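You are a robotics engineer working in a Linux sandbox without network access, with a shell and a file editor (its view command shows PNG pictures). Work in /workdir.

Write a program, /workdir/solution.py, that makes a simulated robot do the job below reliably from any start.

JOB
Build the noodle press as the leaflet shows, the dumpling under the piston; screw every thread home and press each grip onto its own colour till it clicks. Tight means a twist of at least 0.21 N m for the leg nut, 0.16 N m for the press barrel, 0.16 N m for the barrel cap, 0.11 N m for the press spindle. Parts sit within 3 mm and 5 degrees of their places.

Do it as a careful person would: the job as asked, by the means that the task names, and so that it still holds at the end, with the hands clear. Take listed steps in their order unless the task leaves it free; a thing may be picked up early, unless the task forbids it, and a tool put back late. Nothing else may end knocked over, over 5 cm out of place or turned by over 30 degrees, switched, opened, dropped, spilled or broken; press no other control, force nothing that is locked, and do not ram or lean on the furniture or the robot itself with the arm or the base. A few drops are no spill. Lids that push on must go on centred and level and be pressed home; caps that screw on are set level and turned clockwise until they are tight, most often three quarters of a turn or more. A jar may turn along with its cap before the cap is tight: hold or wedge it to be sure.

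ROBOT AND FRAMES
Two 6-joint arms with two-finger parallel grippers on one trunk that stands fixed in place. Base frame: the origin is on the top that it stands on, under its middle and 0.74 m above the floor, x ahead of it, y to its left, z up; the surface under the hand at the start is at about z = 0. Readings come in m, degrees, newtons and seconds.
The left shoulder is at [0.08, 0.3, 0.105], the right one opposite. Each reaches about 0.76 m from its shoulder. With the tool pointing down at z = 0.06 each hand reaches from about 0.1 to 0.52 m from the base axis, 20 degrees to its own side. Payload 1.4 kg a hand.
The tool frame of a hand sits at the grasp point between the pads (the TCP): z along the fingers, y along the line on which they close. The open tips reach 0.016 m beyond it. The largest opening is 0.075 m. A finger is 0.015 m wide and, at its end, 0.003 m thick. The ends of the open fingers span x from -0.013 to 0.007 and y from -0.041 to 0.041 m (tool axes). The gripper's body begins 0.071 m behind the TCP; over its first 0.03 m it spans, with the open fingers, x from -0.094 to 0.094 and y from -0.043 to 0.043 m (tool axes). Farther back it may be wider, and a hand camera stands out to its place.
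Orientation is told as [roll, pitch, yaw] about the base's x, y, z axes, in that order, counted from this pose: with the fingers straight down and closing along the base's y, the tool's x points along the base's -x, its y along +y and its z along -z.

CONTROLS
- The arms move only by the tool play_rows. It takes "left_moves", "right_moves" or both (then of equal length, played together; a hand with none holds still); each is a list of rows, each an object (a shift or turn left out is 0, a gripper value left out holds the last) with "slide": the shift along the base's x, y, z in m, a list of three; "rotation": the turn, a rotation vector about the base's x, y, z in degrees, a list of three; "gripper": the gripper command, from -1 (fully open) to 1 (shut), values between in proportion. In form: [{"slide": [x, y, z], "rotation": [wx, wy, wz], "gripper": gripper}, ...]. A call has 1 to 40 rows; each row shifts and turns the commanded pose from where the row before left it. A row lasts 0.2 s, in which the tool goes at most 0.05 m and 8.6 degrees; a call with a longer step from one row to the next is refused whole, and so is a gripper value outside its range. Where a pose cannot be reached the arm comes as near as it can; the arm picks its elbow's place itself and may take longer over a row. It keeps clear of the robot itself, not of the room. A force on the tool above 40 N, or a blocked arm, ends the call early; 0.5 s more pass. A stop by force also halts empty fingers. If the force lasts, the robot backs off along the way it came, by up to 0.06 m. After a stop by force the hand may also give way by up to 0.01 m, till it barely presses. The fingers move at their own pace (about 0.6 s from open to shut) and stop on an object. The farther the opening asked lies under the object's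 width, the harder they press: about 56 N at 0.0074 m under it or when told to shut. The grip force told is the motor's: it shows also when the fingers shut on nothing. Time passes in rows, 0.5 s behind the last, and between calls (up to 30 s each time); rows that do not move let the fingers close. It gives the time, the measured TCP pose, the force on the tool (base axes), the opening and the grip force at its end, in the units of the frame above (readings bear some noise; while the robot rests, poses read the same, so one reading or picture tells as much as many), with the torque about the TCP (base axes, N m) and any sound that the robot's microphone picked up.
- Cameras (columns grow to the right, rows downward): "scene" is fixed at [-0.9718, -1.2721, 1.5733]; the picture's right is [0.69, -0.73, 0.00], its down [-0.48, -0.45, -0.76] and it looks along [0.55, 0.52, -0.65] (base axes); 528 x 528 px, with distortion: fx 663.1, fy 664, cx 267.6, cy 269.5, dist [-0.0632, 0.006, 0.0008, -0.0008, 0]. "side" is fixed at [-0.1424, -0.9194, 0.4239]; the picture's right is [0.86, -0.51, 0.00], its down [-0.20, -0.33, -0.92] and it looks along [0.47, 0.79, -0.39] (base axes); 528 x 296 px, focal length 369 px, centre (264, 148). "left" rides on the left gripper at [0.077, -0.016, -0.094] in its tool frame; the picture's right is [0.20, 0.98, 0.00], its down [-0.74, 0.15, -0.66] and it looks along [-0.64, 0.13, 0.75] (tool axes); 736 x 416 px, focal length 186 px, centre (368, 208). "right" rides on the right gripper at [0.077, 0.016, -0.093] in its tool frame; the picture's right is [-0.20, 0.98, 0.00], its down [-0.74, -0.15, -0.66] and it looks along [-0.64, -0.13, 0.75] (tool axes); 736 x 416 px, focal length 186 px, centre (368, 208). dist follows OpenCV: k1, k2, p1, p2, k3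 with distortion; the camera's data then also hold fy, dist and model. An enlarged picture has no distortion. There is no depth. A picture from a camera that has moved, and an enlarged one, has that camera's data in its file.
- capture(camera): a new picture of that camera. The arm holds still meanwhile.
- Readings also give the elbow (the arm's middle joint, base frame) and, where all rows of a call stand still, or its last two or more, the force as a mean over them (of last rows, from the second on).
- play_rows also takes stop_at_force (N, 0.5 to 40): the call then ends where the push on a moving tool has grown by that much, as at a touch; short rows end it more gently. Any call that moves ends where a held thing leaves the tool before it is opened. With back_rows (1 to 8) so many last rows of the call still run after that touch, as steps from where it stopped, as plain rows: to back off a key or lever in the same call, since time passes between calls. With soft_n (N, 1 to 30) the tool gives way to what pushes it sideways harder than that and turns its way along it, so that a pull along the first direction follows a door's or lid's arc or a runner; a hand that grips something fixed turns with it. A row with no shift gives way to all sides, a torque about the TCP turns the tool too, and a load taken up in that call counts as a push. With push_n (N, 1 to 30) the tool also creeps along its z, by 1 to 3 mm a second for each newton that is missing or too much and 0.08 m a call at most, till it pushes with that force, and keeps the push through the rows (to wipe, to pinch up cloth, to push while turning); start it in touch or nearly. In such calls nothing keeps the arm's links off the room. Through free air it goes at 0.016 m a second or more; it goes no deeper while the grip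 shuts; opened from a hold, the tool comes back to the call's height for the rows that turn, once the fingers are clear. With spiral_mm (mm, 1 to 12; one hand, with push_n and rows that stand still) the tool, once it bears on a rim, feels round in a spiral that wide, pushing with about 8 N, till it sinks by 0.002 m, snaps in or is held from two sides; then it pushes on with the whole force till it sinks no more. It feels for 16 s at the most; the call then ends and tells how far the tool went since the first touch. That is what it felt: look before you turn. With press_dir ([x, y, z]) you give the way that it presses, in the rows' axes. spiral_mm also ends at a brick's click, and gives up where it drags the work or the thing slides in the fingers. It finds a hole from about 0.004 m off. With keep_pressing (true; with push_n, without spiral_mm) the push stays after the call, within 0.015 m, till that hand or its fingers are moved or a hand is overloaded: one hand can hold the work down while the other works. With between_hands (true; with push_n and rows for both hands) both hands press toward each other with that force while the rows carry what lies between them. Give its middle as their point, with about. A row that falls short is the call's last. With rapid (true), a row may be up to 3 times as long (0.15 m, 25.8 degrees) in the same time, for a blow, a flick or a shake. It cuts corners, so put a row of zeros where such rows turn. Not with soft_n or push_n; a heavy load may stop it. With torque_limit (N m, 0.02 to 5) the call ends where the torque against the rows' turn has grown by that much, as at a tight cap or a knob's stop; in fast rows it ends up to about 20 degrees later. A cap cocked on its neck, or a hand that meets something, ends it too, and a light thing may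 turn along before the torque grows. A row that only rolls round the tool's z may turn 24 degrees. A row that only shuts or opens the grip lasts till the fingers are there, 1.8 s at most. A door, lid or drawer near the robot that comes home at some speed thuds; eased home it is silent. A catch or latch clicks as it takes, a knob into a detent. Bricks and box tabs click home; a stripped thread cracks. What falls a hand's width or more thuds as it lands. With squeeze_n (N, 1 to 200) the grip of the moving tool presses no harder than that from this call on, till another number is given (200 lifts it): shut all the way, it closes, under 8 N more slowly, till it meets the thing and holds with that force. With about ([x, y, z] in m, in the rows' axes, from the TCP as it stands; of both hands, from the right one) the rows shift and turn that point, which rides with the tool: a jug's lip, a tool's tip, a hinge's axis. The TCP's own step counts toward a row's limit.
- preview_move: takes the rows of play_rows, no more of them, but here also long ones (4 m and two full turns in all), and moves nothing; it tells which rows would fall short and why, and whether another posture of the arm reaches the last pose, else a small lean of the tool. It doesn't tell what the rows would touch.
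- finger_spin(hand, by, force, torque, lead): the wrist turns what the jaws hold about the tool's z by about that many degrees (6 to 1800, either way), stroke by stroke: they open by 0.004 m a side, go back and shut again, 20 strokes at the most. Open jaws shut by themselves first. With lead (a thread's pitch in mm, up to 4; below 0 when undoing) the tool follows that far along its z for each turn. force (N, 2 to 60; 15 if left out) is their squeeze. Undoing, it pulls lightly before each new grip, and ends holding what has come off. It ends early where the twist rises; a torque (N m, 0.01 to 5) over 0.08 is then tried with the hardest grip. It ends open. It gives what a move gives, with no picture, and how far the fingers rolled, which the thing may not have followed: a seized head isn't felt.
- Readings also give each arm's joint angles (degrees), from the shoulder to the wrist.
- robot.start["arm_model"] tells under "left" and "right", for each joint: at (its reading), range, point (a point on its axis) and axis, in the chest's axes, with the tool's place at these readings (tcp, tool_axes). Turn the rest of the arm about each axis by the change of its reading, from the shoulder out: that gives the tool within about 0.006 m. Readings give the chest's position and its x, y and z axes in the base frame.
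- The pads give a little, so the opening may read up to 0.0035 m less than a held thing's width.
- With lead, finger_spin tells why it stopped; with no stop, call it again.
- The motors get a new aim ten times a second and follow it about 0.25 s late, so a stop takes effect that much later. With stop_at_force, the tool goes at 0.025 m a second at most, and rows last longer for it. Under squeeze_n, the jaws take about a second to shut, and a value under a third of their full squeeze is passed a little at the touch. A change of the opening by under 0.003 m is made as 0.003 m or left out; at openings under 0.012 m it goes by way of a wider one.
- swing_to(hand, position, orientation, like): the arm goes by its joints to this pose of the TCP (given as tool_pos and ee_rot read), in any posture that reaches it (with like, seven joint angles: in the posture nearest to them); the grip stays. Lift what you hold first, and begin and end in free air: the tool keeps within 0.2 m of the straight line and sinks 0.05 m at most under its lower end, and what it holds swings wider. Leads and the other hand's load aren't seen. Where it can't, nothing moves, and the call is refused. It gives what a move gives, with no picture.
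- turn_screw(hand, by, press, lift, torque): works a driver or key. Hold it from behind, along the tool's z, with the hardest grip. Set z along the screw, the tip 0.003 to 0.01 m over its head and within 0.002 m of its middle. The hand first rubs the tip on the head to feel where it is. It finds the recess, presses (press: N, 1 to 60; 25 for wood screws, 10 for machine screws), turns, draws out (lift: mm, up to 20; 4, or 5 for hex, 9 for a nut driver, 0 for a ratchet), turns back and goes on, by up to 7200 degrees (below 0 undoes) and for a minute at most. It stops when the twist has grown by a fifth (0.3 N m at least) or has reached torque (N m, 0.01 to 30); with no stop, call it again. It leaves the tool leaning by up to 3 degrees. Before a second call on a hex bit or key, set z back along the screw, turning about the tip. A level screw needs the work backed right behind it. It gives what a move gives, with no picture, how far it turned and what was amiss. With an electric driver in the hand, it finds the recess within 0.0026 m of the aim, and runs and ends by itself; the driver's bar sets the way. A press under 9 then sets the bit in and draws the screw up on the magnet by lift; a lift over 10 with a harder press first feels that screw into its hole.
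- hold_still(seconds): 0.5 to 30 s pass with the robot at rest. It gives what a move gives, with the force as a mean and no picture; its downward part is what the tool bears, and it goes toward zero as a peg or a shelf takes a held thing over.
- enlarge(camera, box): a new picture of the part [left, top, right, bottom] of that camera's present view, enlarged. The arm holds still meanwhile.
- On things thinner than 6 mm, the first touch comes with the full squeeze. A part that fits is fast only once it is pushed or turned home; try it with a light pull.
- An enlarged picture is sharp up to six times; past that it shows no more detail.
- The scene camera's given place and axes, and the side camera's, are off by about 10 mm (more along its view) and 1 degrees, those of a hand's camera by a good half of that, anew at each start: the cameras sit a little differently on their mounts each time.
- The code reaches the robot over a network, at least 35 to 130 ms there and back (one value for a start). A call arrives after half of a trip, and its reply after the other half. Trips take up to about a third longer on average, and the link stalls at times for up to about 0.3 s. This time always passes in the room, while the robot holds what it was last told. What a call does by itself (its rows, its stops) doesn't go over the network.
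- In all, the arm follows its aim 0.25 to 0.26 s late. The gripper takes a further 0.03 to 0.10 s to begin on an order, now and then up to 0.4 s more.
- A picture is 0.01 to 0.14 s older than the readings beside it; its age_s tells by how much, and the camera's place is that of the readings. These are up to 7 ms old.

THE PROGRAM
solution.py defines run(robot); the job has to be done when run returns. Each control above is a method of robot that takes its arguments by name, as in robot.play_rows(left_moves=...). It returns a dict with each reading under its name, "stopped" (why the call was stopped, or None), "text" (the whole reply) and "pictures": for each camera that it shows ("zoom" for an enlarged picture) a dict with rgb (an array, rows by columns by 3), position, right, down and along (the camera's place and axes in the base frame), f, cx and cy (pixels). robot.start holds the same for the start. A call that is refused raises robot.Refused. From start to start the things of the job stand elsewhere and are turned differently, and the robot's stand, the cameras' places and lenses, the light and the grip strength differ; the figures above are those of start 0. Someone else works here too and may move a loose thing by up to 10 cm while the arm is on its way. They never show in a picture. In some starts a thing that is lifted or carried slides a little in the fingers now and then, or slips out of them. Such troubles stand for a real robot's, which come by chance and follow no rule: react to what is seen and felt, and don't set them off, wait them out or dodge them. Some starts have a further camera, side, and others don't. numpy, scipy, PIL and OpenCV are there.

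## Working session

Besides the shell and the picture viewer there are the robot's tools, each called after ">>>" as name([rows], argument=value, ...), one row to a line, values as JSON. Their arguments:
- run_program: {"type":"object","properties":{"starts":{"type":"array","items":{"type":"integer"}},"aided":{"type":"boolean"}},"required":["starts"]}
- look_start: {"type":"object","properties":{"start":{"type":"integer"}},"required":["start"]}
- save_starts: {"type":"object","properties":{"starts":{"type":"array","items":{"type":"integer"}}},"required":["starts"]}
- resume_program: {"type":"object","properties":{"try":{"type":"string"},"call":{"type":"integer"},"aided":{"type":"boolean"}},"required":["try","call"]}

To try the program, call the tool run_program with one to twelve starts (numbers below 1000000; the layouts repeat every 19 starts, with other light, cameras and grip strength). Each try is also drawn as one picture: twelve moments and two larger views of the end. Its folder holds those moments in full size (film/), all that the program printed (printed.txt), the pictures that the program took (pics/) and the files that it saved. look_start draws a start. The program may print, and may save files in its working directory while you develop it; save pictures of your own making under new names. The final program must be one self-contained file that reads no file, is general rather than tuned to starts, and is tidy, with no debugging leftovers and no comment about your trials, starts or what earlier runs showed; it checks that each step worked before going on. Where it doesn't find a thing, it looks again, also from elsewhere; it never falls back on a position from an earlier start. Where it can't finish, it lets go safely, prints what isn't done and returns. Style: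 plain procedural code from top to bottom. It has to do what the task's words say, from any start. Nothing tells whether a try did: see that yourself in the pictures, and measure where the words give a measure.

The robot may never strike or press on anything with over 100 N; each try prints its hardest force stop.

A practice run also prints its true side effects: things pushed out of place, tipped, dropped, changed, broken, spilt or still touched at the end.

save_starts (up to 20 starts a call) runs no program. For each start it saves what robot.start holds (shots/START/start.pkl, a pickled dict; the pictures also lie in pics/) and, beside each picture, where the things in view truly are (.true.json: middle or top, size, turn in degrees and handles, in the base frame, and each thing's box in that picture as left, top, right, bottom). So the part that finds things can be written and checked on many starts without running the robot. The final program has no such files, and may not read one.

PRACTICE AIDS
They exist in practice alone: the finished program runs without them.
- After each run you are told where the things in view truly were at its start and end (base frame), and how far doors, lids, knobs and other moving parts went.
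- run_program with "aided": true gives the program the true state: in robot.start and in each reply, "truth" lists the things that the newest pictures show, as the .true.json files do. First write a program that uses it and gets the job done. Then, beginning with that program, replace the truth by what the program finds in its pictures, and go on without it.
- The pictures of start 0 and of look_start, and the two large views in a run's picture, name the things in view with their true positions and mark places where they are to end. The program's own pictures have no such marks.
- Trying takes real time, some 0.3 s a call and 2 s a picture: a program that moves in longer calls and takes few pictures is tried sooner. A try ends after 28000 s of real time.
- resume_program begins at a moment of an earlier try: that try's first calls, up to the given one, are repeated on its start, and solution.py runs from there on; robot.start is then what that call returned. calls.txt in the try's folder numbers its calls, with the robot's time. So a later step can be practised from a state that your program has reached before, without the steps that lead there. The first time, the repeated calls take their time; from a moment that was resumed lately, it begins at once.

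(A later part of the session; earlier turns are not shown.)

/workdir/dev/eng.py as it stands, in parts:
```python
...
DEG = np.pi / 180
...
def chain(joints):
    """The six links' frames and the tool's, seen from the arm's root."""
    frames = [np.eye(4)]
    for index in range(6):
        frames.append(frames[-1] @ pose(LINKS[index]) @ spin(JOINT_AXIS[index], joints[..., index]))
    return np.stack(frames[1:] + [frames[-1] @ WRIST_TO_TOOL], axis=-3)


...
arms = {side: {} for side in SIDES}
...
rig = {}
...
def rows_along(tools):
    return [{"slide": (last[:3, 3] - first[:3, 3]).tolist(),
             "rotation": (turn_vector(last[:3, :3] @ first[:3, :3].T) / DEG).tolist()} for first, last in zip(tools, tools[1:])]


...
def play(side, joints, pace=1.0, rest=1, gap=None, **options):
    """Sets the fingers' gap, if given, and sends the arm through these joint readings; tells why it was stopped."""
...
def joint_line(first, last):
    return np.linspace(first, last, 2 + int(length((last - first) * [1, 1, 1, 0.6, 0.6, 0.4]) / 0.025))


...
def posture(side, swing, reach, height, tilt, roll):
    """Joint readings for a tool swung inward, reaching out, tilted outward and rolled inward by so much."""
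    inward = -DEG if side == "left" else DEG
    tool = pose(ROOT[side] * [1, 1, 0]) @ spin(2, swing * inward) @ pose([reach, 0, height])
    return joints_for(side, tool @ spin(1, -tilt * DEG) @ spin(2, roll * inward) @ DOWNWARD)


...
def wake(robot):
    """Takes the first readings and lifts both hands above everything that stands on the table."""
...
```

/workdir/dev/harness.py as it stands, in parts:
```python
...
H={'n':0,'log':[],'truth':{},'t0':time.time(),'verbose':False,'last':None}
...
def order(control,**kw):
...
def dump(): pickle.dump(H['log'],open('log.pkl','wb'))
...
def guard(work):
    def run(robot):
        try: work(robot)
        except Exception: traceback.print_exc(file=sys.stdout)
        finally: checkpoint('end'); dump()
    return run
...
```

```bash
cd /workdir; cat src/p9_screwing.py src/pa_job.py; cat dev/fr1.py dev/fr2.py
```

```text
# ---------------------------------------------------------------- screwing

THREADS = {  # pitch in mm, the twist in N m that has to be read for the thread to be surely tight, grasps for turning
    "nut": (1.25, 0.5, [((0, 0), (12,), 27, (0,), 0, 0)]),
    "barrel": (2, 0.42, [((0, 0), (36,), 55, (0,), 0, 0)]),
    "cap": (2, 0.42, [((0, 0), (3,), 62, (0,), 0, 0)]),
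    "spindle": (4, 0.33, [((0, 0), (56,), 16.5, (0, 180), tilt, abs(tilt) / 60) for tilt in range(-45, 50, 15)]),
}
STROKE_STEP = 5 * DEG


def pitch_of(name):
    """How far the part sinks as it is turned by one radian."""
    return THREADS[kind_of(name)][0] * MM / (2 * np.pi)


def sweeps_of(free):
    """How far clockwise a stroke can go from each step of a full turn, given at which steps the hand is free."""
    sweeps, count = np.zeros(free.shape), free.shape[-1]
    for index in range(2 * count - 1, -1, -1):
        sweeps[..., index % count] = free[..., index % count] * (sweeps[..., (index + 1) % count] + STROKE_STEP)
    return sweeps - STROKE_STEP


def joints_round(side, name, grasps):
    return joints_for(side, where(name) @ spin(2, -np.arange(0, 2 * np.pi, STROKE_STEP)) @ grasps[..., None, :, :])


def free_sweeps(side, name, grasp, gap):
    joints = joints_round(side, name, grasp)
    return sweeps_of((joint_room(joints) > 4 * DEG) & (clearance(side, joints, gap, skip=[name]) > 0))


def plan_stroke(side, name):
    """The grasp, in the part's frame, from which the hand can turn the part farthest."""
    grasps, widths, dislikes = grasps_of(THREADS[kind_of(name)][2])
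    starts = slice(1 if parts[name]["repeats"] else None)
    if name == "spindle":
        balls = moved_balls(grasps, hand_balls(widths[0] + 4 * MM))
        rooms = distance_to(parts[name], balls[..., :3].reshape(-1, 3)).reshape(len(grasps), -1) - balls[..., 3]
        dislikes = dislikes + 9 * (rooms.min(axis=1) < 0.5 * MM)
    bounds = sweeps_of(joint_room(joints_round(side, name, grasps)) > 4 * DEG)[:, starts].max(axis=1) - 0.3 * dislikes
    best = {"worth": -np.inf}
    for number in np.argsort(-bounds)[:12]:
        if bounds[number] > best["worth"]:
            sweeps = free_sweeps(side, name, grasps[number], open_gap(widths[number]))[starts]
            plan = {"grasp": spin(2, -sweeps.argmax() * STROKE_STEP) @ grasps[number], "width": widths[number],
                    "sweep": sweeps.max(), "worth": sweeps.max() - 0.3 * dislikes[number]}
            best = max(best, plan, key=lambda one: one["worth"])
    return best


def wind(side, name, angle, pace, **options):
    """Turns the part clockwise along its thread; tells how far it went and why it was stopped, if it was."""
    frame, tool, joints = where(name), where(side), arms[side]["joints"]
    angles = np.linspace(0, angle, 3 + int(abs(angle) / STROKE_STEP))[1:]
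    tools = frame @ raised(-angles * pitch_of(name)) @ spin(2, -angles) @ inverse(frame) @ tool
    stopped = play(side, joints_for(side, tools), pace, rest=0, **options)
    rough = (joints - arms[side]["joints"])[[0, 5]].sum()
    done = rough - heading(spin(2, rough) @ where(side) @ inverse(tool))
    if belief["parent"][name] != side:
        belief["value"][name] = belief["value"][name] @ raised(-done * pitch_of(name)) @ spin(2, -done)
        doubt(name, spread(0.05, 0.3, 0.1, 4))
    return done, stopped


def swing_back(side, name, plan):
    """Opens the hand and takes it to the stroke's start: round the part if that way is free."""
    here, gap, start = inverse(where(name)) @ where(side), open_gap(plan["width"]), where(name) @ plan["grasp"]
    angle = heading(plan["grasp"] @ inverse(here)) % (2 * np.pi)
    angle -= 2 * np.pi * (angle > 300 * DEG)
    shares = np.linspace(0, 1, 3 + int(abs(angle) / STROKE_STEP))[1:]
    joints = joints_for(side, where(name) @ spin(2, shares * angle) @ between(here, spin(2, -angle) @ plan["grasp"], shares))
    smooth = np.abs(np.diff(joints, axis=0)).max() < 25 * DEG
    if smooth and length(apply(here, PAD) - apply(plan["grasp"], PAD)) < 0.03 and clearance(side, joints, gap)[len(joints) // 8:].min() > -0.5 * MM:
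        stopped = play(side, joints, 2.4, rest=0, gap=gap, squeeze_n=200)
    else:
        set_gap(side, max(gap, arms[side]["gap"]), squeeze_n=200)
        get_clear(side)
        set_gap(side, gap)
        stopped = not come_to(side, start)
    if stopped:
        raise Trouble("the hand could not get round it")
    miss = miss_of(side, start)
    if abs(miss[2]) > 1.5 * MM or length(miss[:2]) > 3 * MM:
        settle(side, start, 1.5 * MM)


def tighten(side, name, plan):
    """Turns the seated part on in small steps, with the hardest grip; tells whether the twist was reached."""
    set_gap(side, 0, squeeze_n=200)
    turned_by = 0.0
    while turned_by < min(plan["sweep"], 50 * DEG):
        done, stopped = wind(side, name, 5 * DEG, 0.3)
        turned_by += max(done, 2 * DEG)
        if stopped or arms[side]["twist"] > THREADS[kind_of(name)][1]:
            return not stopped
    return False


def note_coaxial(name, holder, seat):
    """Takes in that the part is on its seat's axis, at whatever height and turn."""
    here = inverse(where(holder) @ seat) @ where(name)
    constrain(name, holder, seat @ raised(here[2, 3]) @ spin(2, heading(here)), spread(0.3, 100, 0.5, 100))


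def height_in_thread(side, name, holder, seat):
    """Looks at the part and tells how far it is above its seat."""
    confirm(side, name)
    miss = miss_of(name, where(holder) @ seat)
    if length(miss[:2]) > 2.5 * MM or lean(inverse(where(holder) @ seat) @ where(name)) > 4 * DEG:
        raise Trouble("it does not sit in its thread")
    note_coaxial(name, holder, seat)
    return miss[2]


def screw_home(side, name, holder, seat):
    """Turns a part that sits in its thread, stroke by stroke, till it is seated and tight."""
    travel_left = ENTRIES[kind_of(name)][1] * MM / pitch_of(name) + 4 * np.pi
    stopped = None
    for stroke in range(60):
        if stroke % 2 == 0 or stopped or name == "spindle":
            height = height_in_thread(side, name, holder, seat)
        plan = plan_stroke(side, name)
        if plan["worth"] < 5 * DEG or travel_left < 0:
            break
        swing_back(side, name, plan)
        if stopped and height < (25 if name == "spindle" else 2.5) * MM:
            if tighten(side, name, plan):
                return
            stopped, travel_left = None, travel_left - np.pi
            continue
        squeeze = np.clip(0.54 / plan["width"], 9, 20)
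        done, stopped = wind(side, name, plan["sweep"], 2.4, gap=0, squeeze_n=squeeze, torque_limit=0.13)
        travel_left -= max(done, np.pi / 2)
        if stopped:
            set_gap(side, open_gap(plan["width"]), squeeze_n=200)
    raise Trouble("it did not come tight")


# ---------------------------------------------------------------- the job

STEPS = (  # the leaflet's order: each part, what it goes on, and its seat's height there in mm
    ("dish", "base", 14), ("leg 1", "base", 14), ("leg 2", "base", 14), ("leg 3", "base", 14), ("plate", "base", 84.4),
    ("nut 1", "leg 1", 80.4), ("nut 2", "leg 2", 80.4), ("nut 3", "leg 3", 80.4), ("die", "plate", 10),
    ("barrel", "plate", 10), ("dumpling", "barrel", 3), ("piston", "barrel", 39), ("cap", "barrel", 68),
    ("spindle", "cap", 1), ("red grip", "spindle", 62), ("green grip", "spindle", 62))
HANDY = 1.7


def seats_of(name, height):
    """The poses in its holder's frame at which the part is in place."""
    if "grip" in name:
        return pose([PIN_X[name.split()[0]] * MM, 0, height * MM]) @ likenesses(name)
    if "leg" not in name:
        return raised(height * MM) @ likenesses("nut" if name in ("spindle", "dumpling") else name)
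    sockets = spin(2, LEG_ANGLES) @ pose([0.08, 0, height * MM])
    taken = [belief["value"][other][:2, 3] for other in rig["done"] if "leg" in other]
    return np.concatenate([socket @ likenesses(name) for socket in sockets
                           if all(length(socket[:2, 3] - place) > 0.03 for place in taken)])


def seat_under(name, holder, seats):
    """The seat on which the part sits, or in whose thread; None if it is elsewhere."""
    offsets = inverse(where(holder) @ seats) @ where(name)
    best = np.argmin(length(offsets[:, :3, 3]) + 0.01 * np.abs(heading(offsets)))
    centred = length(offsets[best, :2, 3]) < (4 if name in ("dish", "dumpling") else 2.5) * MM
    entered = offsets[best, 2, 3] < (ENTRIES[kind_of(name)][0] + 0.5 if kind_of(name) in THREADS else 2.5) * MM
    return seats[best] if centred and entered and lean(offsets[best]) < 5 * DEG else None


def goals_of(name, holder, seats):
    """Where the hand has to take the part, from how far above it comes, and how far it then has to turn it."""
    mouth, release = ENTRIES[kind_of(name)][:2]
    sweep = {"nut": 30, "barrel": 60, "cap": 60, "spindle": 90}.get(kind_of(name), 0) * DEG
    return where(holder) @ seats @ raised(release * MM), (mouth - release + 12) * MM, sweep


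def plan_from(name, frame, goals):
    """The plan to take the part to the goals, if it lay at this pose."""
    value, parent = belief["value"][name], belief["parent"][name]
    belief["value"][name], belief["parent"][name] = frame, None
    plan = plan_move(name, *goals)
    belief["value"][name], belief["parent"][name] = value, parent
    return plan


def nearest_arm(point):
    return "left" if point[1] > 0 else "right"


def plan_shift(name, goals, limit):
    """A plan, with its poses, to set the part down where it can be taken on to the goals more handily."""
    places = free_places(name, [nearest_arm(middle_of(name)), nearest_arm(middle_of("base"))])
    fallen = lean(where(name) @ likenesses(name)).min() > 25 * DEG
    usual = [frame for _, frame in resting_poses(name, False)]
    lying = [raised(3 * MM) @ frame for tip, frame in resting_poses(name, fallen) if 80 < tip < 100]
    for number, place in enumerate(places[:60:2]):
        rests = lying if lying and number % 3 else usual
        frame = pose(place) @ rests[chance.integers(len(rests))]
        onward = plan_from(name, frame, goals)
        if onward and onward["placing"] < min(limit, HANDY + 0.1 * number):
            frames = frame @ likenesses(name)
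            plan = plan_move(name, frames, 0.02)
            if plan:
                return plan, frames
    return None, None


def bring(name, holder, seats):
    """Gets the part into a hand and over one of its seats; tells the arm and that seat."""
    plan = plan_move(name, *goals_of(name, holder, seats))
    if plan is None or plan["placing"] > HANDY:
        shift, frames = plan_shift(name, goals_of(name, holder, seats), plan["placing"] - 0.7 if plan else np.inf)
        if shift:
            take(name, shift)
            set_down(shift["side"], name, frames)
            plan = plan_move(name, *goals_of(name, holder, seats))
    if plan is None:
        raise Trouble("no grasp was found")
    take(name, plan)
    return plan["side"], seats[hover(plan["side"], name, *goals_of(name, holder, seats))]


def press_home(side):
    """Presses the held grip down its pin, harder each time, till it clicks."""
    for force in (12, 20, 28, 34):
        if not rig["clicked"]:
            push(side, -UP, force, 2.4)


def put_in(name, holder, seats):
    """Takes the part as far into its place as the hand can, and lets go; tells the arm."""
    side, seat = bring(name, holder, seats)
    rig["clicked"] = False
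    if not enter(side, name, holder, seat):
        raise Trouble("it did not go in")
    lower(side, name, where(holder) @ seat @ raised(ENTRIES[kind_of(name)][1] * MM))
    if "grip" in name:
        press_home(side)
    if name == "dumpling":
        settle(side, tool_for(name, where(holder) @ seat @ raised(ENTRIES[name][1] * MM)))
    let_go(side, name, holder)
    doubt("base", spread(0.4, 0, 0, 0.2))
    doubt(name, spread(3, 1.5, 2, 2))
    note_coaxial(name, holder, seat)
    if name == "dumpling":
        believe(name, seat, spread(2, 0.5, 0.5, 1), holder)
    if kind_of(name) not in THREADS:
        draw_back(side)
    confirm(side, name)
    return side


def find(name, holder, seats):
    """Looks for a part that is not where it was: where it may have dropped back or in, then all over the table."""
    last = rig["last seen"].get(name, where("base"))[:3, 3]
    seat = seats[np.argmin(length((where(holder) @ seats)[:, :3, 3] - last))]
    guesses = [(holder, seat @ raised(ENTRIES[kind_of(name)][1] * MM * (kind_of(name) in THREADS)))]
    rig["floor"] = 0.1
    for parent, frame in guesses + [rig["taken from"][name]] if name in rig["taken from"] else ():
        if name not in parts and length(((where(parent) @ frame)[:3, 3] - last)[:2]) < 0.04:
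            add_part(name, frame, spread(2, 1, 1.5, 3), parent)
            if look_from_elsewhere(nearest_arm(last), name) < SEEN + 0.15:
                del parts[name]
    if not explore([name], last * [1, 1, 0], 0.15, fallen=True):
        raise Trouble("it was not found")


def recover():
    """Frees both hands after a step that went wrong."""
    for side in SIDES:
        withdraw(side)
        for name in held_by(side):
            places = free_places(name, [side])[:30:3]
            set_down(side, name, np.concatenate([pose(place) @ resting_poses(name, False)[0][1] @ likenesses(name) for place in places]))


def install(name, holder, height):
    """Does one step of the leaflet, trying again after any trouble; tells whether it is done."""
    for attempt in range(10):
        rig["unrest"] = 0.4 * attempt
        try:
            seats, side = seats_of(name, height), nearest_arm(middle_of("base"))
            if attempt:
                recover()
            if name not in parts:
                find(name, holder, seats)
            rig["floor"] = 0.0
            if seat_under(name, holder, seats) is None:
                side = put_in(name, holder, seats)
            seat = seat_under(name, holder, seats)
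            if seat is None:
                raise Trouble("it does not sit in its place")
            if kind_of(name) in THREADS:
                screw_home(side, name, holder, seat)
                withdraw(side)
            rig["done"].append(name)
            return True
        except Trouble as trouble:
            print(f"{name}: {trouble}")
    return False


def leave():
    """Sets down what is still held and takes both hands away from the press."""
    for _ in range(3):
        try:
            recover()
            if all([park(side) for side in SIDES]):
                return
        except Trouble as trouble:
            print(f"leaving: {trouble}")


def run(robot):
    wake(robot)
    try:
        take_stock()
        for step in STEPS:
            if not install(*step):
                break
    except Trouble as trouble:
        print(trouble)
    leave()
    missing = [name for name, _, _ in STEPS if name not in rig["done"]]
    print("Not done: " + ", ".join(missing) if missing else "The press is built.")
from dbg import *
import sys,glob
def load(run):
    L=pickle.load(open(glob.glob(f'/workdir/runs/{run}*/log.pkl')[0],'rb')); out=[]; cmd={}; read={}
    for n,c,k,d in L:
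        if 'left_tool_pos' not in d: continue
        for side in SIDES:
            T=read_tool(d,side)
            rows=k.get(side+'_moves') if c=='play_rows' else None
            if rows and side in cmd:
                C=cmd[side].copy(); path=[C.copy()]
                for r in rows:
                    C[:3,3]+=r.get('slide',[0,0,0]); C[:3,:3]=turn(np.array(r.get('rotation',[0,0,0]))*DEG)@C[:3,:3]; path.append(C.copy())
                out.append(dict(n=n,side=side,t=d['t'],q0=solve_chain(read[side]),q=solve_chain(T),c=solve_chain(np.array(path)),stopped=d['stopped'],k={a:b for a,b in k.items() if 'moves' not in a},F=np.array(d[side+'_wrist_force']),gap=d[side+'_finger_gap'],grip=d[side+'_finger_force'],text=d['text'],C=C,T=T))
                cmd[side]=C
                if d['stopped'] or k.get('push_n'): cmd[side]=T
            elif side not in cmd: cmd[side]=T
            read[side]=T
    return out
if __name__=='__main__':
    for o in load(sys.argv[1]):
        if int(sys.argv[2])<=o['n']<=int(sys.argv[3]):
            print(o['n'],o['side'][0],'dcmd',np.round((o['c'][-1]-o['c'][0])/DEG,2),'dq',np.round((o['q']-o['q0'])/DEG,2),'cmd-q',np.round((o['c'][-1]-o['q'])/DEG,2),o['stopped'] or '')
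from fr1 import *
from scipy.optimize import least_squares
def prep(run,side):
    D=[o for o in load(run) if o['side']==side]; out=[]
    for a,b in zip(D,D[1:]):
        if b['stopped'] or a['stopped'] or b['k'].get('push_n') or np.isnan(b['c']).any() or b['k'].get('torque_limit'): continue
        b['pause']=max(b['t']-a['t']-.5-.2*(len(b['c'])-1),0); out.append(b)
    return out
def arrays(D,dt=.05):
    N=int((.2*10+.5+1.5)/dt); C=np.zeros((len(D),N,6)); M=np.zeros((len(D),N)); Q0=np.zeros((len(D),6))
    for i,o in enumerate(D):
        n=len(o['c'])-1; end=.2*n+.5; t=end-dt*np.arange(N)[::-1]
        C[i]=np.array([np.interp(t-DELAY,.2*np.arange(n+1),o['c'][:,j]) for j in range(6)]).T
        M[i]=t>-min(o['pause'],1.5); Q0[i]=o['q0'] if t[0]<=0 else C[i,0]
    return C,M,Q0
DELAY=.1
def sim(C,M,Q0,s,d,T,dt=.05):
    q=Q0.copy()
    for k in range(C.shape[1]):
        e=C[:,k]-q-s; q+=M[:,k]*(1-np.exp(-dt/T))*(e-np.clip(e,-d,d))
    return q
if __name__=='__main__':
  for run in sys.argv[1:]:
    for side in SIDES:
        D=prep(run,side)
        if len(D)<14: continue
        C,M,Q0=arrays(D); Q=np.array([o['q'] for o in D]); G=gravity_torques(Q)
        print(run,side,len(D))
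        for j in range(6):
            def res(p): return (sim(C[:,:,j],M,Q0[:,j],(p[0]+p[1]*G[:,j])*DEG,np.abs(p[2]+p[3]*np.abs(G[:,j]))*DEG,abs(p[4]))-Q[:,j])/DEG
            r=least_squares(lambda p:np.r_[res(p),.03*p[[1,3]],.2*(p[4]-.2)],[0,0,.3,0,.2],loss='cauchy',f_scale=.15)
            e=res(r.x); raw=np.array([(o['c'][-1,j]-o['c'][0,j]-o['q'][j]+o['q0'][j]) for o in D])/DEG
            print('  j%d s %.2f %+.3f*G  d %.2f %+.3f*|G|  T %.2f | G %.1f±%.1f | med|res| %.2f p90 %.2f  raw %.2f %.2f'%(j+1,*r.x,G[:,j].mean(),G[:,j].std(),np.median(abs(e)),np.percentile(abs(e),90),np.median(abs(raw)),np.percentile(abs(raw),90)))
```

```bash
cd /workdir; cat dev/full.py dev/traced.py dev/harness.py dev/build.py dev/ed.py; cat solution.py
```

```text
import sys; sys.path.insert(0,'/workdir/dev')
from traced import *
import contextlib
def run(robot):
    with open('trace.txt','w',buffering=1) as f, contextlib.redirect_stdout(f):
        guard(whole)(robot)
    L=open('trace.txt').read().split('\n')
    keep=[l[:130] for l in L if l and not l.startswith((' ','==','[')) or 'FAILED' in l or 'SLID' in l]
    print('\n'.join(keep[-25:]))
from harness import *
import builtins
def near_truth(name):
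    if name not in parts: return []
    return [(t[0][:2],t[1],t[2],t[3][0]) for t in truth_of(kind_of(name).split()[0] if 'grip' in name else kind_of(name)) if length(t[0]-middle_of(name))<.035][:1]
def wrap(fn,before=None,after=None):
    f=getattr(eng,fn)
    def g(*a,**k):
        x=before(*a,**k) if before else None
        r=f(*a,**k)
        if after: after(r,x,*a,**k)
        return r
    setattr(eng,fn,g)
def now(): return '[%d t%.0f]'%(H['n'],H['last']['t'])
def F(side): r=H['last']; return 'F%s T%.2f g%.1f'%(np.round(r[side+'_wrist_force']).astype(int),r[side+'_ft_torque'][2],r[side+'_finger_gap']/MM)
def rel(name,holder,seat): return mmdeg(miss_of(name,where(holder)@seat)).round(1)[:5] if name in parts else None
wrap('take',lambda name,plan: print(now(),'take',name,plan['side'],'cost %.2f placing %.2f tilt %.0f'%(plan['cost'],plan['placing'],lean(plan['grasp']@DOWNWARD)/DEG),where(name)[:3,3].round(3)))
wrap('set_down',lambda side,name,frames: print(now(),'set down',name))
wrap('look_at_fit',lambda side,name,holder,seat: rel(name,holder,seat),lambda r,x,side,name,holder,seat: print('  ',now(),'fit',x,rel(name,holder,seat),F(side),near_truth(name)))
wrap('enter',None,lambda r,x,side,name,holder,seat: print('  ',now(),'entered' if r else 'NOT ENTERED',rel(name,holder,seat),F(side)))
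wrap('wind',None,lambda r,x,side,name,angle,pace,**o: print('  ',now(),'wind %.0f/%.0f tilt %.0f z%.1f'%(r[0]/DEG,angle/DEG,lean(where(side)@DOWNWARD)/DEG,where(name)[2,3]/MM),F(side),near_truth(name)))
wrap('height_in_thread',None,lambda r,x,side,name,holder,seat: print('  ',now(),'height %.1f'%(r/MM)))
wrap('find',lambda name,*a: print(now(),'find',name),lambda r,x,name,*a: print(now(),'found',name,where(name)[:3,3].round(3),'lean %.0f'%(lean(where(name))/DEG),near_truth(name)))
def _done(r,x,name,holder,height):
    print(now(),'DONE' if r else 'FAILED',name,near_truth(name)); checkpoint(name)
wrap('install',None,_done)
def do(*names):
    for step in STEPS:
        if step[0] in names: assert eng.install(*step)
wrap('lower',None,lambda r,x,side,name,frame: print('  ',now(),'lowered',mmdeg(miss_of(name,frame)).round(1)[:5],F(side),near_truth(name)))
wrap('push',None,lambda r,x,side,way,force,seconds,**o: print('  ',now(),'push',force,F(side),where(side)[:3,3].round(4),[near_truth(n) for n in held_by(side)]))
def _stock(r,x):
    compare(H['truth']) if H['truth'] else None; checkpoint('stock')
wrap('take_stock',None,_stock)
_fl=eng.fit_loosely
def _loose(name,picture,dev):
    r=_fl(name,picture,dev)
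    if r and dev[4]>.1 and r['match']>.5: print('  ',now(),'SLID?',name,'%.2f'%r['match'],mmdeg(r['change']).round(1))
    return r
eng.fit_loosely=_loose
def whole(robot):
    H['last']=robot.start; H['truth']=robot.start.get('truth',[]); H['show']=1
    eng.run(robot)

wrap('look_from_elsewhere',None,lambda r,x,side,name: print('  ',now(),'looked from elsewhere',name,'%.2f'%r,near_truth(name)))
import sys, time, pickle, traceback, os
from dbg import *
import eng
H={'n':0,'log':[],'truth':{},'t0':time.time(),'verbose':False,'last':None}
_order=eng.order
def order(control,**kw):
    t=time.time()
    H['n']+=1
    try: r=_order(control,**kw)
    except Trouble: print('   [%d] TROUBLE in order'%H['n']); raise
    H['wait']=H.get('wait',0)+time.time()-t
    if r.get('truth'): H['truth']=r['truth']
    d={k:v for k,v in r.items() if k not in('pictures',)}
    d['pictures']={c:{a:b for a,b in p.items() if a!='rgb'} for c,p in r.get('pictures',{}).items()}
    H['log'].append((H['n'],control,kw,d))
    if 'left_tool_pos' in r: H['last']=r
    extra=[l for l in r.get('text','').split('\n') if l and not l.startswith(('left_','right_','chest','t:','left joints','right joints','truth','stops so far'))] if control not in('capture','enlarge','preview_move') else []
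    if extra: print('   [%d] %s'%(H['n'],' | '.join(extra)[:200]))
    return r
eng.order=order
def state(): return dict(belief=belief,parts=list(parts),arms=arms,rig={k:v for k,v in rig.items() if k!='robot'},n=H['n'])
def checkpoint(label):
    pickle.dump(state(),open('ck_%d.pkl'%H['n'],'wb'))
    print('== [%d] %s  sim %.0f real %.0f (waiting %.0f)'%(H['n'],label,H['last']['t'] if H['last'] else 0,time.time()-H['t0'],H.get('wait',0)))
def restore(run,n,robot=None):
    import glob
    s=pickle.load(open(glob.glob(f'/workdir/runs/{run}*/ck_{n}.pkl')[0],'rb'))
    belief.update(s['belief']); parts.clear(); parts.update({k:SHAPES[kind_of(k)] for k in s['parts']})
    for k in SIDES: arms[k].clear(); arms[k].update(s['arms'][k])
    rig.update(s['rig']); rig['robot']=robot; H['n']=s['n']
    rig.setdefault('last seen',{}); rig.setdefault('taken from',{}); rig.setdefault('unrest',0); rig.setdefault('done',[]); rig.setdefault('mat',np.zeros((0,3)))
    if robot is not None: note_reading(robot.start); H['last']=robot.start; H['truth']=robot.start.get('truth',[])
    if 'mount 1' not in parts:
        add_part("pole", pose(-ROOT["left"]), FIXED, "left root")
        for number, side in enumerate(SIDES, 1): add_part(f"mount {number}", raised(-ROOT[side][2]), FIXED, side + " root")
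def dump(): pickle.dump(H['log'],open('log.pkl','wb'))
def gauge(tr):
    """world <- truth transform from matched parts"""
    A=[];B=[]
    for n in('base','dish','plate','barrel','cap','spindle','die','piston'):
        if n in parts and n in tr: A.append(tr[n][:2,3]); B.append(where(n)[:2,3])
    A=np.array(A);B=np.array(B)
    k=length(A-B-(A-B)[0])<.04; A=A[k];B=B[k]
    a=A-A.mean(0);b=B-B.mean(0); ang=np.arctan2((a[:,0]*b[:,1]-a[:,1]*b[:,0]).sum(),(a*b).sum()+1e-9)
    return pose([*B.mean(0),0])@spin(2,ang)@pose([*-A.mean(0),0])
def compare(truth):
    tr=truth_poses(truth); G=gauge(tr); print('  gauge',mmdeg(twist_of(G))[[0,1,5]],end=' '); errs=[]
    for n,T in tr.items():
        c=[m for m in parts if kind_of(m)==kind_of(n)]; T=G@T
        if not c: continue
        ax=SHAPES[kind_of(n)]['middle']*[0,0,1]; mid=apply(T,ax); m=min(c,key=lambda m:length(apply(where(m),ax)-mid)); d=(apply(where(m),ax)-mid)/MM
        if length(d)>4: print('OFF',n,d.round(0),end='; ')
        else: errs.append(length(d))
    print('median %.1f'%np.median(errs),'missing:',[n for n in LOOSE_PARTS+('leaflet','spindle') if n not in parts])
def guard(work):
    def run(robot):
        try: work(robot)
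        except Exception: traceback.print_exc(file=sys.stdout)
        finally: checkpoint('end'); dump()
    return run
def save(pic,name,**kw): cv2.imwrite(name+'.png',overlay(pic,**kw)[:,:,::-1])
PICS=[]
_track_all=eng.track_all
def track_all(picture,first=()):
    r=_track_all(picture,first)
    if H.get('show'):
        open('matches.txt','a').write('[%d] '%H['n']+' '.join('%s %.2f'%(k,v) for k,v in r.items() if v is not None)+'\n')
        st=state(); st['belief']=belief|{'cover':belief['cover'].astype(np.float32)}
        pickle.dump((st,{'rgb':cv2.imencode('.jpg',picture['rgb'],[cv2.IMWRITE_JPEG_QUALITY,97])[1],'f':picture['f'],'cx':picture['centre'][0]+.5,'cy':picture['centre'][1]+.5},picture['side']),open('s%04d.pkl'%H['n'],'wb'))
    return r
eng.track_all=track_all
def tell(label,side,name=None,frame=None):
    r=H['last']
    print('[%d] t%.0f %s'%(H['n'],r['t'],label),'F',np.round(r.get(side+'_mean force',r[side+'_wrist_force']),1),'T',np.round(r[side+'_ft_torque'],2),'gap %.1f/%.0fN'%(r[side+'_finger_gap']/MM,r[side+'_finger_force']),'' if name is None else mmdeg(miss_of(name,frame)).round(1))
def truth_of(word):
    return [(t['centre'],t['yaw'],t['tilt'],t['foot_top_z']) for t in H['truth'] if word in t['name']]

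def snapshot(path):
    s,shot,side=pickle.load(open(path,'rb'))
    if shot['rgb'].ndim<3: shot['rgb']=cv2.imdecode(shot['rgb'],1); s['belief']['cover']=s['belief']['cover'].astype(float)+1e-11*np.eye(len(s['belief']['cover']))
    belief.update(s['belief']); parts.clear(); parts.update({k:SHAPES[kind_of(k)] for k in s['parts']})
    for k in SIDES: arms[k].clear(); arms[k].update(s['arms'][k])
    rig.update(s['rig']); return prepare(side,shot)
import glob, sys
src=''.join(open(f).read() for f in sorted(glob.glob('/workdir/src/p*.py')))
open('/workdir/dev/eng.py','w').write(src)
if 'final' in sys.argv: open('/workdir/solution.py','w').write(src)
print(src.count('\n'),'lines')
def sub(path,a,b,count=1):
    path='/workdir/src/'+path if '/' not in path else path
    import glob; path=glob.glob(path+'*')[0]
    s=open(path).read(); assert a in s,(path,a); open(path,'w').write(s.replace(a,b,count))
import sys; sys.path.insert(0,'/workdir/dev')
from traced import *
import contextlib
def work(robot):
    H['last']=robot.start; H['truth']=robot.start.get('truth',[]); H['show']=1; wake(robot); eng.take_stock(); do('leg 1','leg 2','leg 3','plate','die','barrel')
    do('dumpling','piston','cap')
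    name,holder='spindle','cap'; seats=seats_of(name,1)
    side,seat=bring(name,holder,seats); checkpoint('hover')
    print(eng.enter(side,name,holder,seat)); checkpoint('entered')
    def st(l): print(l,now(),rel(name,holder,seat),F(side),near_truth(name))
    for k in range(10):
        z=where(name)[2,3]
        slide_to(side,raised(-.002)@where(side),.1,rest=0); st('down')
        if z-where(name)[2,3]<.0006: break
    eng.look_at_fit(side,name,holder,seat)
    for k in range(4):
        eng.wind(side,name,20*DEG,.5); st('turn')
    eng.look_at_fit(side,name,holder,seat)
    let_go(side,name,holder); order('hold_still',seconds=1); st('free')
    doubt(name, spread(3, 1.5, 2, 2)); note_coaxial(name, holder, seat)
    eng.screw_home(side,name,holder,seat); withdraw(side); rig['done'].append(name); checkpoint('spindle')
    do('red grip','green grip'); leave()
def run(robot):
    with open('trace.txt','w',buffering=1) as f, contextlib.redirect_stdout(f): guard(work)(robot)
```

```bash
cd /workdir; cat src/p6_finding.py
```

```text
# ---------------------------------------------------------------- looking and finding

LOOSE_PARTS = ("base", "rack", "plate", "dish", "barrel", "cap", "die", "piston", "dumpling",
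               "nut 1", "nut 2", "nut 3", "red grip", "green grip")
TIPS = {  # by how many degrees a part is tipped as it usually rests on the table, and as it may after a fall
    "dish": (0, 180), "leg": (90,), "plate": (0, 180), "nut": (0, 90, 180), "die": (0, 90, 180), "barrel": (0, 98, 180),
    "dumpling": (0, 90), "piston": (0, 90, 129), "cap": (0, 90, 138, 180), "spindle": (90,),
    "red grip": (90, 0, 180), "green grip": (90, 0, 180)}
FIRST_LOOKS = ((38, 0.24, 0.21, 14, 0), (0, 0.24, 0.21, 14, 0), (60, 0.19, 0.17, 6, 15), (20, 0.33, 0.2, 16, 50))
WIDE = {"f": 186, "centre": np.array([367.5, 207.5]), "size": np.array([736, 416])}
LEAFLET_PLACES = np.stack(np.meshgrid(np.arange(0.42, 0.66, 0.008), np.arange(-0.5, 0.5, 0.008), 0), axis=-1).reshape(-1, 3)


def photograph(side):
    shot = order("capture", camera=side)["pictures"][side]
    if "table" not in arms[side]:
        arms[side]["table"] = table_colour(side, shot)
    return prepare(side, shot)


def close_up(side, points, margin=1.25):
    """An enlarged picture that holds these world points; None where they are out of view."""
    seen = apply(inverse(where(side + " camera")), points)
    pixels = np.clip(pixels_of(WIDE, seen[seen[:, 2] > 0.02]), -40, WIDE["size"] + 40)
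    if not inside(WIDE, pixels).any():
        return None
    low, high = pixels.min(axis=0), pixels.max(axis=0)
    half = WIDE["size"] / 2 * np.clip(margin * ((high - low) / WIDE["size"]).max(), 1 / 6, 0.9)
    centre = np.clip((low + high) / 2, half, WIDE["size"] - half)
    box = [int(value) for value in np.r_[centre - half, centre + half]]
    return prepare(side, order("enlarge", camera=side, box=box)["pictures"]["zoom"])


def corners_of(name):
    return apply(where(name), parts[name]["corners"])


def ground_under(side, f, centre, pixels, height=0.0):
    """Where the rays through these pixels meet a level plane; far away for those that don't."""
    camera = where(side + " camera")
    rays = np.concatenate([(pixels - centre) / f, np.ones(pixels.shape[:-1] + (1,))], axis=-1) @ camera[:3, :3].T
    return camera[:3, 3] + rays * (camera[2, 3] - height) / np.maximum(-rays[..., 2:], 0.05)


def in_work_area(points):
    return (points[..., 0] > -0.1) & (points[..., 0] < 0.68) & (np.abs(points[..., 1]) < 0.8)


def coarse_pixels(rgb):
    rows, columns = np.mgrid[2:rgb.shape[0]:4, 2:rgb.shape[1]:4]
    return np.dstack([columns, rows])


def table_colour(side, shot):
    pixels = coarse_pixels(shot["rgb"]).reshape(-1, 2)
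    ground = ground_under(side, shot["f"], np.array([shot["cx"], shot["cy"]]), pixels)
    colours = hues(shot["rgb"])[pixels[:, 1], pixels[:, 0]]
    colours = colours[(ground[:, 0] > 0.1) & (ground[:, 0] < 0.45) & (np.abs(ground[:, 1]) < 0.45)]
    return np.median(colours[colours[:, 2] > np.percentile(colours[:, 2], 90) - 0.6], axis=0)


def open_view(picture, skip=()):
    """The pixels that show neither the robot nor a known part."""
    side, pixels = picture["side"], coarse_pixels(picture["rgb"])
    ground = ground_under(side, picture["f"], picture["centre"], pixels.reshape(-1, 2), -0.002)
    eye = where(side + " camera")[:3, 3]
    covered = hidden_by_robot(side, eye, ground) | hidden_by_parts(eye, ground, skip)
    covered = cv2.resize(covered.reshape(pixels.shape[:2]).astype(np.uint8), picture["size"], interpolation=cv2.INTER_NEAREST)
    return cv2.dilate(covered, np.ones((5, 5))) == 0


def silhouette(model, frame, picture):
    mask = np.zeros(picture["size"][::-1], np.uint8)
    seen = inverse(where(picture["side"] + " camera")) @ frame
    for hull in model["hulls"]:
        pixels = np.clip(pixels_of(picture, apply(seen, hull)), -4000, 4000)
        cv2.fillConvexPoly(mask, cv2.convexHull((pixels * 4).astype(np.int32)), 1, shift=2)
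    return mask


def resting_poses(name, fallen):
    """The ways in which a part can lie on a level top, with the middle of the part over the origin."""
    model, poses = SHAPES[kind_of(name)], []
    for tip in TIPS.get(kind_of(name), (0,))[:None if fallen else 1]:
        frame = spin(0, tip * DEG) @ pose(-model["middle"])
        frame = raised(-apply(frame, model["corners"])[:, 2].min()) @ frame
        period = 360 if tip % 180 else 360 / model["repeats"] if model["repeats"] else 1
        poses += [(tip, spin(2, yaw * DEG) @ frame) for yaw in np.arange(0, period, 15)]
    return poses


def match_blob(name, picture, blob, view, fallen):
    """How well the part's outline can cover a blob of pixels, and the pose at which it does."""
    model, side = SHAPES[kind_of(name)], picture["side"]
    moments = cv2.moments(blob, True)
    middle = np.array([moments["m10"], moments["m01"]]) / moments["m00"]
    best = (0.0, None, 0)
    for tip, frame in resting_poses(name, fallen):
        height = apply(frame, model["middle"])[2]
        ground = ground_under(side, picture["f"], picture["centre"], middle, height)
        frame, overlap = pose(ground - height * UP) @ frame, 0.0
        for _ in range(3):
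            drawn = silhouette(model, frame, picture) & view
            own = cv2.moments(drawn, True)
            if not 0.4 < own["m00"] / moments["m00"] < 3:
                break
            shared = cv2.countNonZero(drawn & blob)
            overlap = shared / (own["m00"] + moments["m00"] - shared)
            best = max(best, (overlap, frame, tip), key=lambda one: one[0])
            own_middle = np.array([own["m10"], own["m01"]]) / own["m00"]
            frame = pose(ground - ground_under(side, picture["f"], picture["centre"], own_middle, height)) @ frame
    return best


def blobs_of(picture, colour, view):
    mask = picture["masks"]["warm" if colour == "red" else colour].astype(np.uint8) & view
    mask = cv2.morphologyEx(cv2.morphologyEx(mask, cv2.MORPH_CLOSE, np.ones((3, 3))), cv2.MORPH_OPEN, np.ones((3, 3)))
    for contour in cv2.findContours(mask, cv2.RETR_EXTERNAL, cv2.CHAIN_APPROX_SIMPLE)[0]:
        ground = ground_under(picture["side"], picture["f"], picture["centre"], contour[:, 0].mean(axis=0), 0.015)
        near = length(ground - where(picture["side"] + " camera")[:3, 3]) < 0.6
        if cv2.contourArea(contour) > 25 and near and in_work_area(ground) and ("leaflet" in parts or ground[0] < 0.44):
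            blob = cv2.drawContours(np.zeros_like(mask), [contour], 0, 1, -1) & view
            if picture["masks"][colour][blob > 0].mean() > 0.4:
                yield blob


def try_part(name, frame, tip, picture, fallen):
    """Fits a part that is not yet known, starting at a guessed pose, and leaves the belief as it was."""
    before = belief["cover"].copy()
    add_part(name, frame, FIXED)
    sideways = 3 + 40 * parts[name]["radius"] + deviations_of(name, picture["side"] + " camera")[:3].max() / MM
    uneven = (6, 6) if fallen else (1.5, 5) if name == "dumpling" else (0.05, 0.05)
    doubt(name, spread(sideways, *uneven, 7), frame[:3, :3].T)
    result = best_fit(name, picture, 2)
    result = result and result | {"name": name, "frame": frame, "loosened": belief["cover"]}
    del parts[name]
    belief["cover"] = before
    return result


def adopt(results):
    """Takes in the best of the tried parts if it matches well enough."""
    best = max(filter(None, results), key=lambda result: result["match"], default=None)
    if not best or best["match"] < 0.55 or best["extent"] < 250:
        return False
    add_part(best["name"], best["frame"], FIXED)
    belief["cover"] = best["loosened"]
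    absorb(*best["update"])
    return True


def spot_parts(picture, wanted, fallen=False):
    """Looks for these parts by colour and outline, and takes in those that a close-up bears out."""
    side = picture["side"]
    for colour in ("dark", "brown", "red", "brass", "green", "pale"):
        missing = [name for name in wanted if name not in parts and SHAPES[kind_of(name)]["colour"] == colour]
        view = open_view(picture).astype(np.uint8) if missing else None
        for blob in blobs_of(picture, colour, view) if missing else ():
            names = {kind_of(name): name for name in missing[::-1] if name not in parts}.values()
            guesses = [(name, *match_blob(name, picture, blob, view, fallen)) for name in names]
            guesses = [guess for guess in guesses if guess[1] > 0.45]
            if not guesses:
                continue
            name, _, frame, _ = max(guesses, key=lambda guess: guess[1])
            zoomed = close_up(side, apply(frame, SHAPES[kind_of(name)]["corners"]), 1.5) or picture
            results = []
            for name, _, frame, tip in guesses:
                middle = pose(apply(frame, SHAPES[kind_of(name)]["middle"]))
                for yaw in (0, np.pi) if tip % 180 or name == "rack" else (0,):
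                    results.append(try_part(name, middle @ spin(2, yaw) @ inverse(middle) @ frame, tip, zoomed, fallen))
            adopt(results)


def vote_for_leaflet(picture):
    """The leaflet stands where a sheet of its size is full of lines and has bare surroundings."""
    across, up = np.meshgrid(np.linspace(-0.235, 0.235, 17), np.linspace(-0.07, 1.07, 11))
    on_sheet = ((np.abs(across) < 0.21) & (up > 0) & (up < 1)).ravel()
    sheet = np.dstack([np.where(up > 0, 0.157, 0.3) * up, across, 0.266 * np.maximum(up, 0)]).reshape(-1, 3)
    seen = apply(inverse(where(picture["side"] + " camera")), LEAFLET_PLACES[:, None] + sheet)
    pixels = pixels_of(picture, seen)
    spots = spots_of(picture, pixels)
    busy = picture["distances"].min(axis=0)[spots] < 0.011 * picture["f"] / seen[..., 2]
    shown = inside(picture, pixels) & open_view(picture)[spots]
    rig["votes"] = rig.get("votes", 0) + (shown * np.where(on_sheet, busy - 0.5, 0.4 - 1.2 * busy)).sum(axis=1)


def place_leaflet():
    if "leaflet" not in parts and np.max(rig.get("votes", 0)) > 100:
        add_part("leaflet", pose(LEAFLET_PLACES[np.argmax(rig["votes"])]), spread(6, 1, 0.5, 1))


def fill_rack(picture):
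    """Finds the legs and the spindle in the rack, whichever way round the rack and the spindle's bar stand."""
    if "rack" not in parts or "spindle" in parts or rig.get("rack filled"):
        return
    zoomed = close_up(picture["side"], np.vstack([corners_of("rack"), corners_of("rack") + 0.08 * UP]), 1.1) or picture
    rack = belief["value"]["rack"]
    guesses = [(way, way @ pose([0, RACK_SLOTS[3] * MM, 6 * MM]) @ bar)
               for way in rack @ spin(2, np.array([0, np.pi])) for bar in spin(2, np.array([0, np.pi]))]
    scores = [pin_colours(zoomed, spindle) for _, spindle in guesses]
    if max(scores) > 1.0:
        way, spindle = guesses[np.argmax(scores)]
        believe("rack", way, spread(2, 0.05, 0.05, 1))
        add_part("spindle", inverse(way) @ spindle, spread(1, 0.2, 1, 2), "rack")
        for number, y in enumerate(RACK_SLOTS[:3], 1):
            add_part(f"leg {number}", pose([0, y * MM, 6 * MM]), spread(1, 0.2, 0.3, 2), "rack")
        rig["rack filled"] = True
        track_all(zoomed, ["rack"])


def pin_colours(picture, spindle):
    """From 0 to 2: how much red and green shows where a spindle at this pose has its red and its green pin."""
    total = 0.0
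    for colour, x in PIN_X.items():
        seen = apply(inverse(where(picture["side"] + " camera")) @ spindle, np.array([(x, 0, z) for z in range(62, 78)]) * MM)
        pixels = pixels_of(picture, seen)
        off = cv2.distanceTransform((~picture["masks"][colour]).astype(np.uint8), cv2.DIST_L2, 3)[spots_of(picture, pixels)]
        total += np.mean(inside(picture, pixels) & (off < 4 * MM * picture["f"] / seen[:, 2]))
    return total


def note_mat(picture):
    """Keeps the green places on the table in mind, so as to set nothing down on the mat."""
    pixels = coarse_pixels(picture["rgb"])[picture["masks"]["green"][2::4, 2::4] & open_view(picture)[2::4, 2::4]]
    ground = ground_under(picture["side"], picture["f"], picture["centre"], pixels)
    near = length(ground - where(picture["side"] + " camera")[:3, 3]) < 0.55
    rig["mat"] = np.unique(np.vstack([rig["mat"], ground[near].round(2)]), axis=0)


def look_round(side, wanted, fallen=False):
    """One wide picture: corrects the belief and looks for what is missing."""
    picture = photograph(side)
    for name, match in track_all(picture).items():
        if match is not None and belief["parent"][name] is None and name not in ("base", "rack", "leaflet"):
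            rig["misses"][name] = rig["misses"].get(name, 0) + 1 if match < 0.3 else 0
            if rig["misses"][name] > 1:
                rig["misses"][name] = 0
                lose(name)
    if "leaflet" not in parts:
        vote_for_leaflet(picture)
        place_leaflet()
    spot_parts(picture, wanted, fallen)
    fill_rack(picture)
    note_mat(picture)
    return picture


def posture(side, swing, reach, height, tilt, roll):
    """Joint readings for a tool swung inward, reaching out, tilted outward and rolled inward by so much."""
    inward = -DEG if side == "left" else DEG
    tool = pose(ROOT[side] * [1, 1, 0]) @ spin(2, swing * inward) @ pose([reach, 0, height])
    return joints_for(side, tool @ spin(1, -tilt * DEG) @ spin(2, roll * inward) @ DOWNWARD)


def park(side):
    """Swings an arm out of the other's way."""
    home = posture(side, -60, 0.22, 0.24, 22, 0)
    return length(arms[side]["joints"] - home) < 6 * DEG or travel(side, home)


def viewpoints(side, target, distances, elevations=(35, 85)):
    """Joint readings, with room around the arm, at which its camera sees the target clear of its fingers."""
    def some(low, high):
        return chance.uniform(low, high, 5000)

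    eyes = pose(target) @ spin(2, some(-np.pi, np.pi)) @ spin(1, (90 - some(*elevations)) * DEG) @ raised(some(*distances))
    cameras = eyes @ DOWNWARD @ spin(2, some(-np.pi, np.pi)) @ spin(0, -some(14, 28) * DEG) @ spin(1, some(-20, 20) * DEG)
    joints = joints_for(side, cameras @ inverse(belief["value"][side + " camera"]))
    joints = joints[joint_room(joints) > 4 * DEG][:300]
    return joints[room_at(side, joints) > TRAVEL_ROOM + 0.007]


def glimpse_base(side):
    """Takes the base for the dark blob that fits it best, as a rough first guess."""
    picture = photograph(side)
    view = open_view(picture).astype(np.uint8)
    guesses = [match_blob("base", picture, blob, view, False)[:2] for blob in blobs_of(picture, "dark", view)
               if blob.sum() > 1500]
    overlap, frame = max(guesses, key=lambda guess: guess[0], default=(0, None))
    return frame if overlap > 0.6 else None


def find_base():
    """Looks about until it has the base in a close view, and tells which arm saw it."""
    for view in FIRST_LOOKS:
        for side in SIDES:
            park(OTHER[side])
            rough = glimpse_base(side) if travel(side, posture(side, *view)) else None
            if rough is None:
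                continue
            side = "left" if rough[1, 3] > 0 else "right"
            park(OTHER[side])
            choices = viewpoints(side, rough[:3, 3], (0.24, 0.32), (50, 85))
            if not len(choices) or not travel(side, choices[np.argmin(length(choices[:, 4:]))]):
                continue
            rough = glimpse_base(side)
            if rough is not None:
                picture = close_up(side, apply(rough, SHAPES["base"]["corners"]), 1.3)
                results = [try_part("base", rough @ spin(2, yaw * DEG), 0, picture, False) for yaw in range(0, 120, 12)]
                if adopt(results):
                    return side
    raise Trouble("the base was not found")


def calibrate(side):
    """Learns an arm's errors by looking at the base from postures that differ as much as they can."""
    park(OTHER[side])
    choices = np.vstack([viewpoints(side, middle_of("base"), (0.2, 0.42), (30, 85)) for _ in range(2)])
    choices = choices[(np.abs(choices[:, 4]) < 45 * DEG) & (np.abs(choices[:, 5]) < 95 * DEG)]
    seen = []
    for number in range(8):
        if not len(choices):
            break
        if number:
            apart = length(choices[:, None] - np.array(seen)).min(axis=1)
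            index = np.argmin(np.abs(apart - 0.3 * number))
        else:
            index = np.argmin(length(choices - arms[side]["joints"]) if "table" in arms[side] else length(choices[:, 4:]))
        seen.append(choices[index])
        if travel(side, choices[index]):
            wide = photograph(side)
            zoomed = close_up(side, corners_of("base"), 1.2) or wide
            for picture in (wide, zoomed):
                if number == 0:
                    doubt_arm(side)
                    doubt("base", spread(40, 0, 0, 4) * (not arms[OTHER[side]].get("calibrated")))
                track("base", picture)
            vote_for_leaflet(wide)
    arms[side]["calibrated"] = True


def well_seen(side, joints, cells):
    """Which places on the table the camera sees near, steeply and clear of the fingers at these joint readings."""
    cameras = true_chain(side, joints)[..., 6, :, :] @ belief["value"][side + " camera"]
    seen = apply(inverse(cameras), cells)
    pixels = pixels_of(WIDE, seen)
    clear = inside(WIDE, pixels, 25) & (pixels[..., 1] < 165 + 0.5 * np.maximum(np.abs(pixels[..., 0] - 368) - 110, 0))
    return clear * np.clip((cameras[..., 2:3, 3] / length(seen) - 0.45) / 0.25, 0, 1)


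def explore(wanted, centre, reach, fallen=False):
    """Looks over the table, first within that reach of the centre, till all the wanted parts are found."""
    cells = np.stack(np.meshgrid(np.arange(-0.04, 0.66, 0.04), np.arange(-0.76, 0.78, 0.04), 0), axis=-1).reshape(-1, 3)
    worth = 1 / (1 + (length(cells - centre) / reach) ** 6)
    if "leaflet" in parts:
        worth *= distance_to(parts["leaflet"], apply(inverse(where("leaflet")), cells + 0.01 * UP)) > 0
    side = "left" if centre[1] > 0 else "right"
    for _ in range(40):
        if all(name in parts for name in wanted):
            return True
        crowd = (length(cells[:, None] - cells) < 0.12) @ worth * chance.uniform(0.7, 1, len(cells))
        target = cells[np.argmax(crowd * worth * np.where((cells[:, 1] > 0) == (side == "left"), 2, 1))]
        if abs(target[1]) > 0.06 or chance.random() < 0.3:
            side = "left" if target[1] > 0 else "right"
        park(OTHER[side])
        choices = viewpoints(side, target, (0.2, 0.4), (40, 88))
        if len(choices):
            gains = well_seen(side, choices, cells) @ worth / (1 + 0.3 * length(choices - arms[side]["joints"]))
            if travel(side, choices[np.argmax(gains)]):
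                look_round(side, [name for name in wanted if fallen or name in LOOSE_PARTS], fallen)
                eye = where(side + " camera")[:3, 3]
                worth *= 1 - 0.8 * well_seen(side, arms[side]["joints"], cells) * ~hidden_by_parts(eye, cells)
        worth[length(cells - target) < 0.06] *= 0.5
    return all(name in parts for name in wanted)


def wake(robot):
    """Takes the first readings and lifts both hands above everything that stands on the table."""
    rig.update({"robot": robot, "floor": 0.1, "unrest": 0.0, "done": [], "mat": np.zeros((0, 3)),
                "misses": {}, "last seen": {}, "taken from": {}})
    for side in SIDES:
        doubt_arm(side)
    note_reading(robot.start)
    add_part("pole", pose(-ROOT["left"]), FIXED, "left root")
    for number, side in enumerate(SIDES, 1):
        add_part(f"mount {number}", raised(-ROOT[side][2]), FIXED, side + " root")
    for side in SIDES:
        swing = arms[side]["joints"][0] / DEG * (-1 if side == "left" else 1)
        play(side, joint_line(arms[side]["joints"], posture(side, swing, 0.3, 0.2, 15, 0))[1:])


def take_stock():
    """Calibrates both arms and finds every part."""
    side = find_base()
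    calibrate(side)
    calibrate(OTHER[side])
    place_leaflet()
    explore(LOOSE_PARTS + ("spindle",), middle_of("base") + [0.05, 0, 0], 0.45)
    rig["floor"] = 0.0
```

```bash
cd /workdir; cp solution.py dev/exp_spindle.py; cat > solution.py <<'E'
import sys; sys.path.insert(0,'/workdir/dev')
from harness import *
def work(robot):
    H['last']=robot.start; wake(robot); side='left'; rig['floor']=.1
    rng=np.random.default_rng(3); out=[]
    for view in ((20,.3,.17,12,0),(30,.24,.2,35,40)):
        play(side,joint_line(arms[side]['joints'],posture(side,*view))[1:])
        def step(tag,dq,rest=0):
            q=arms[side]['joints']; rows=rows_along(chain(np.array([q,q+dq]))[:,6])+[{'slide':[0,0,0]}]*rest
            r=order('play_rows',left_moves=rows); out.append((tag,r['t'],q,dq,arms[side]['joints'],arms[side]['force'],rest))
        for k in range(8): step('zero',np.zeros(6))
        for s in (1,-1,1):
            for k in range(12): step('ramp',s*.2*DEG*np.ones(6))
        for k in range(40): step('rand',rng.normal(size=6)*.7*DEG)
        for k in range(20): step('rest',rng.normal(size=6)*.7*DEG,2)
    pickle.dump(out,open('steps.pkl','wb'))
run=guard(work)
E
```

```text
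(no output)
```

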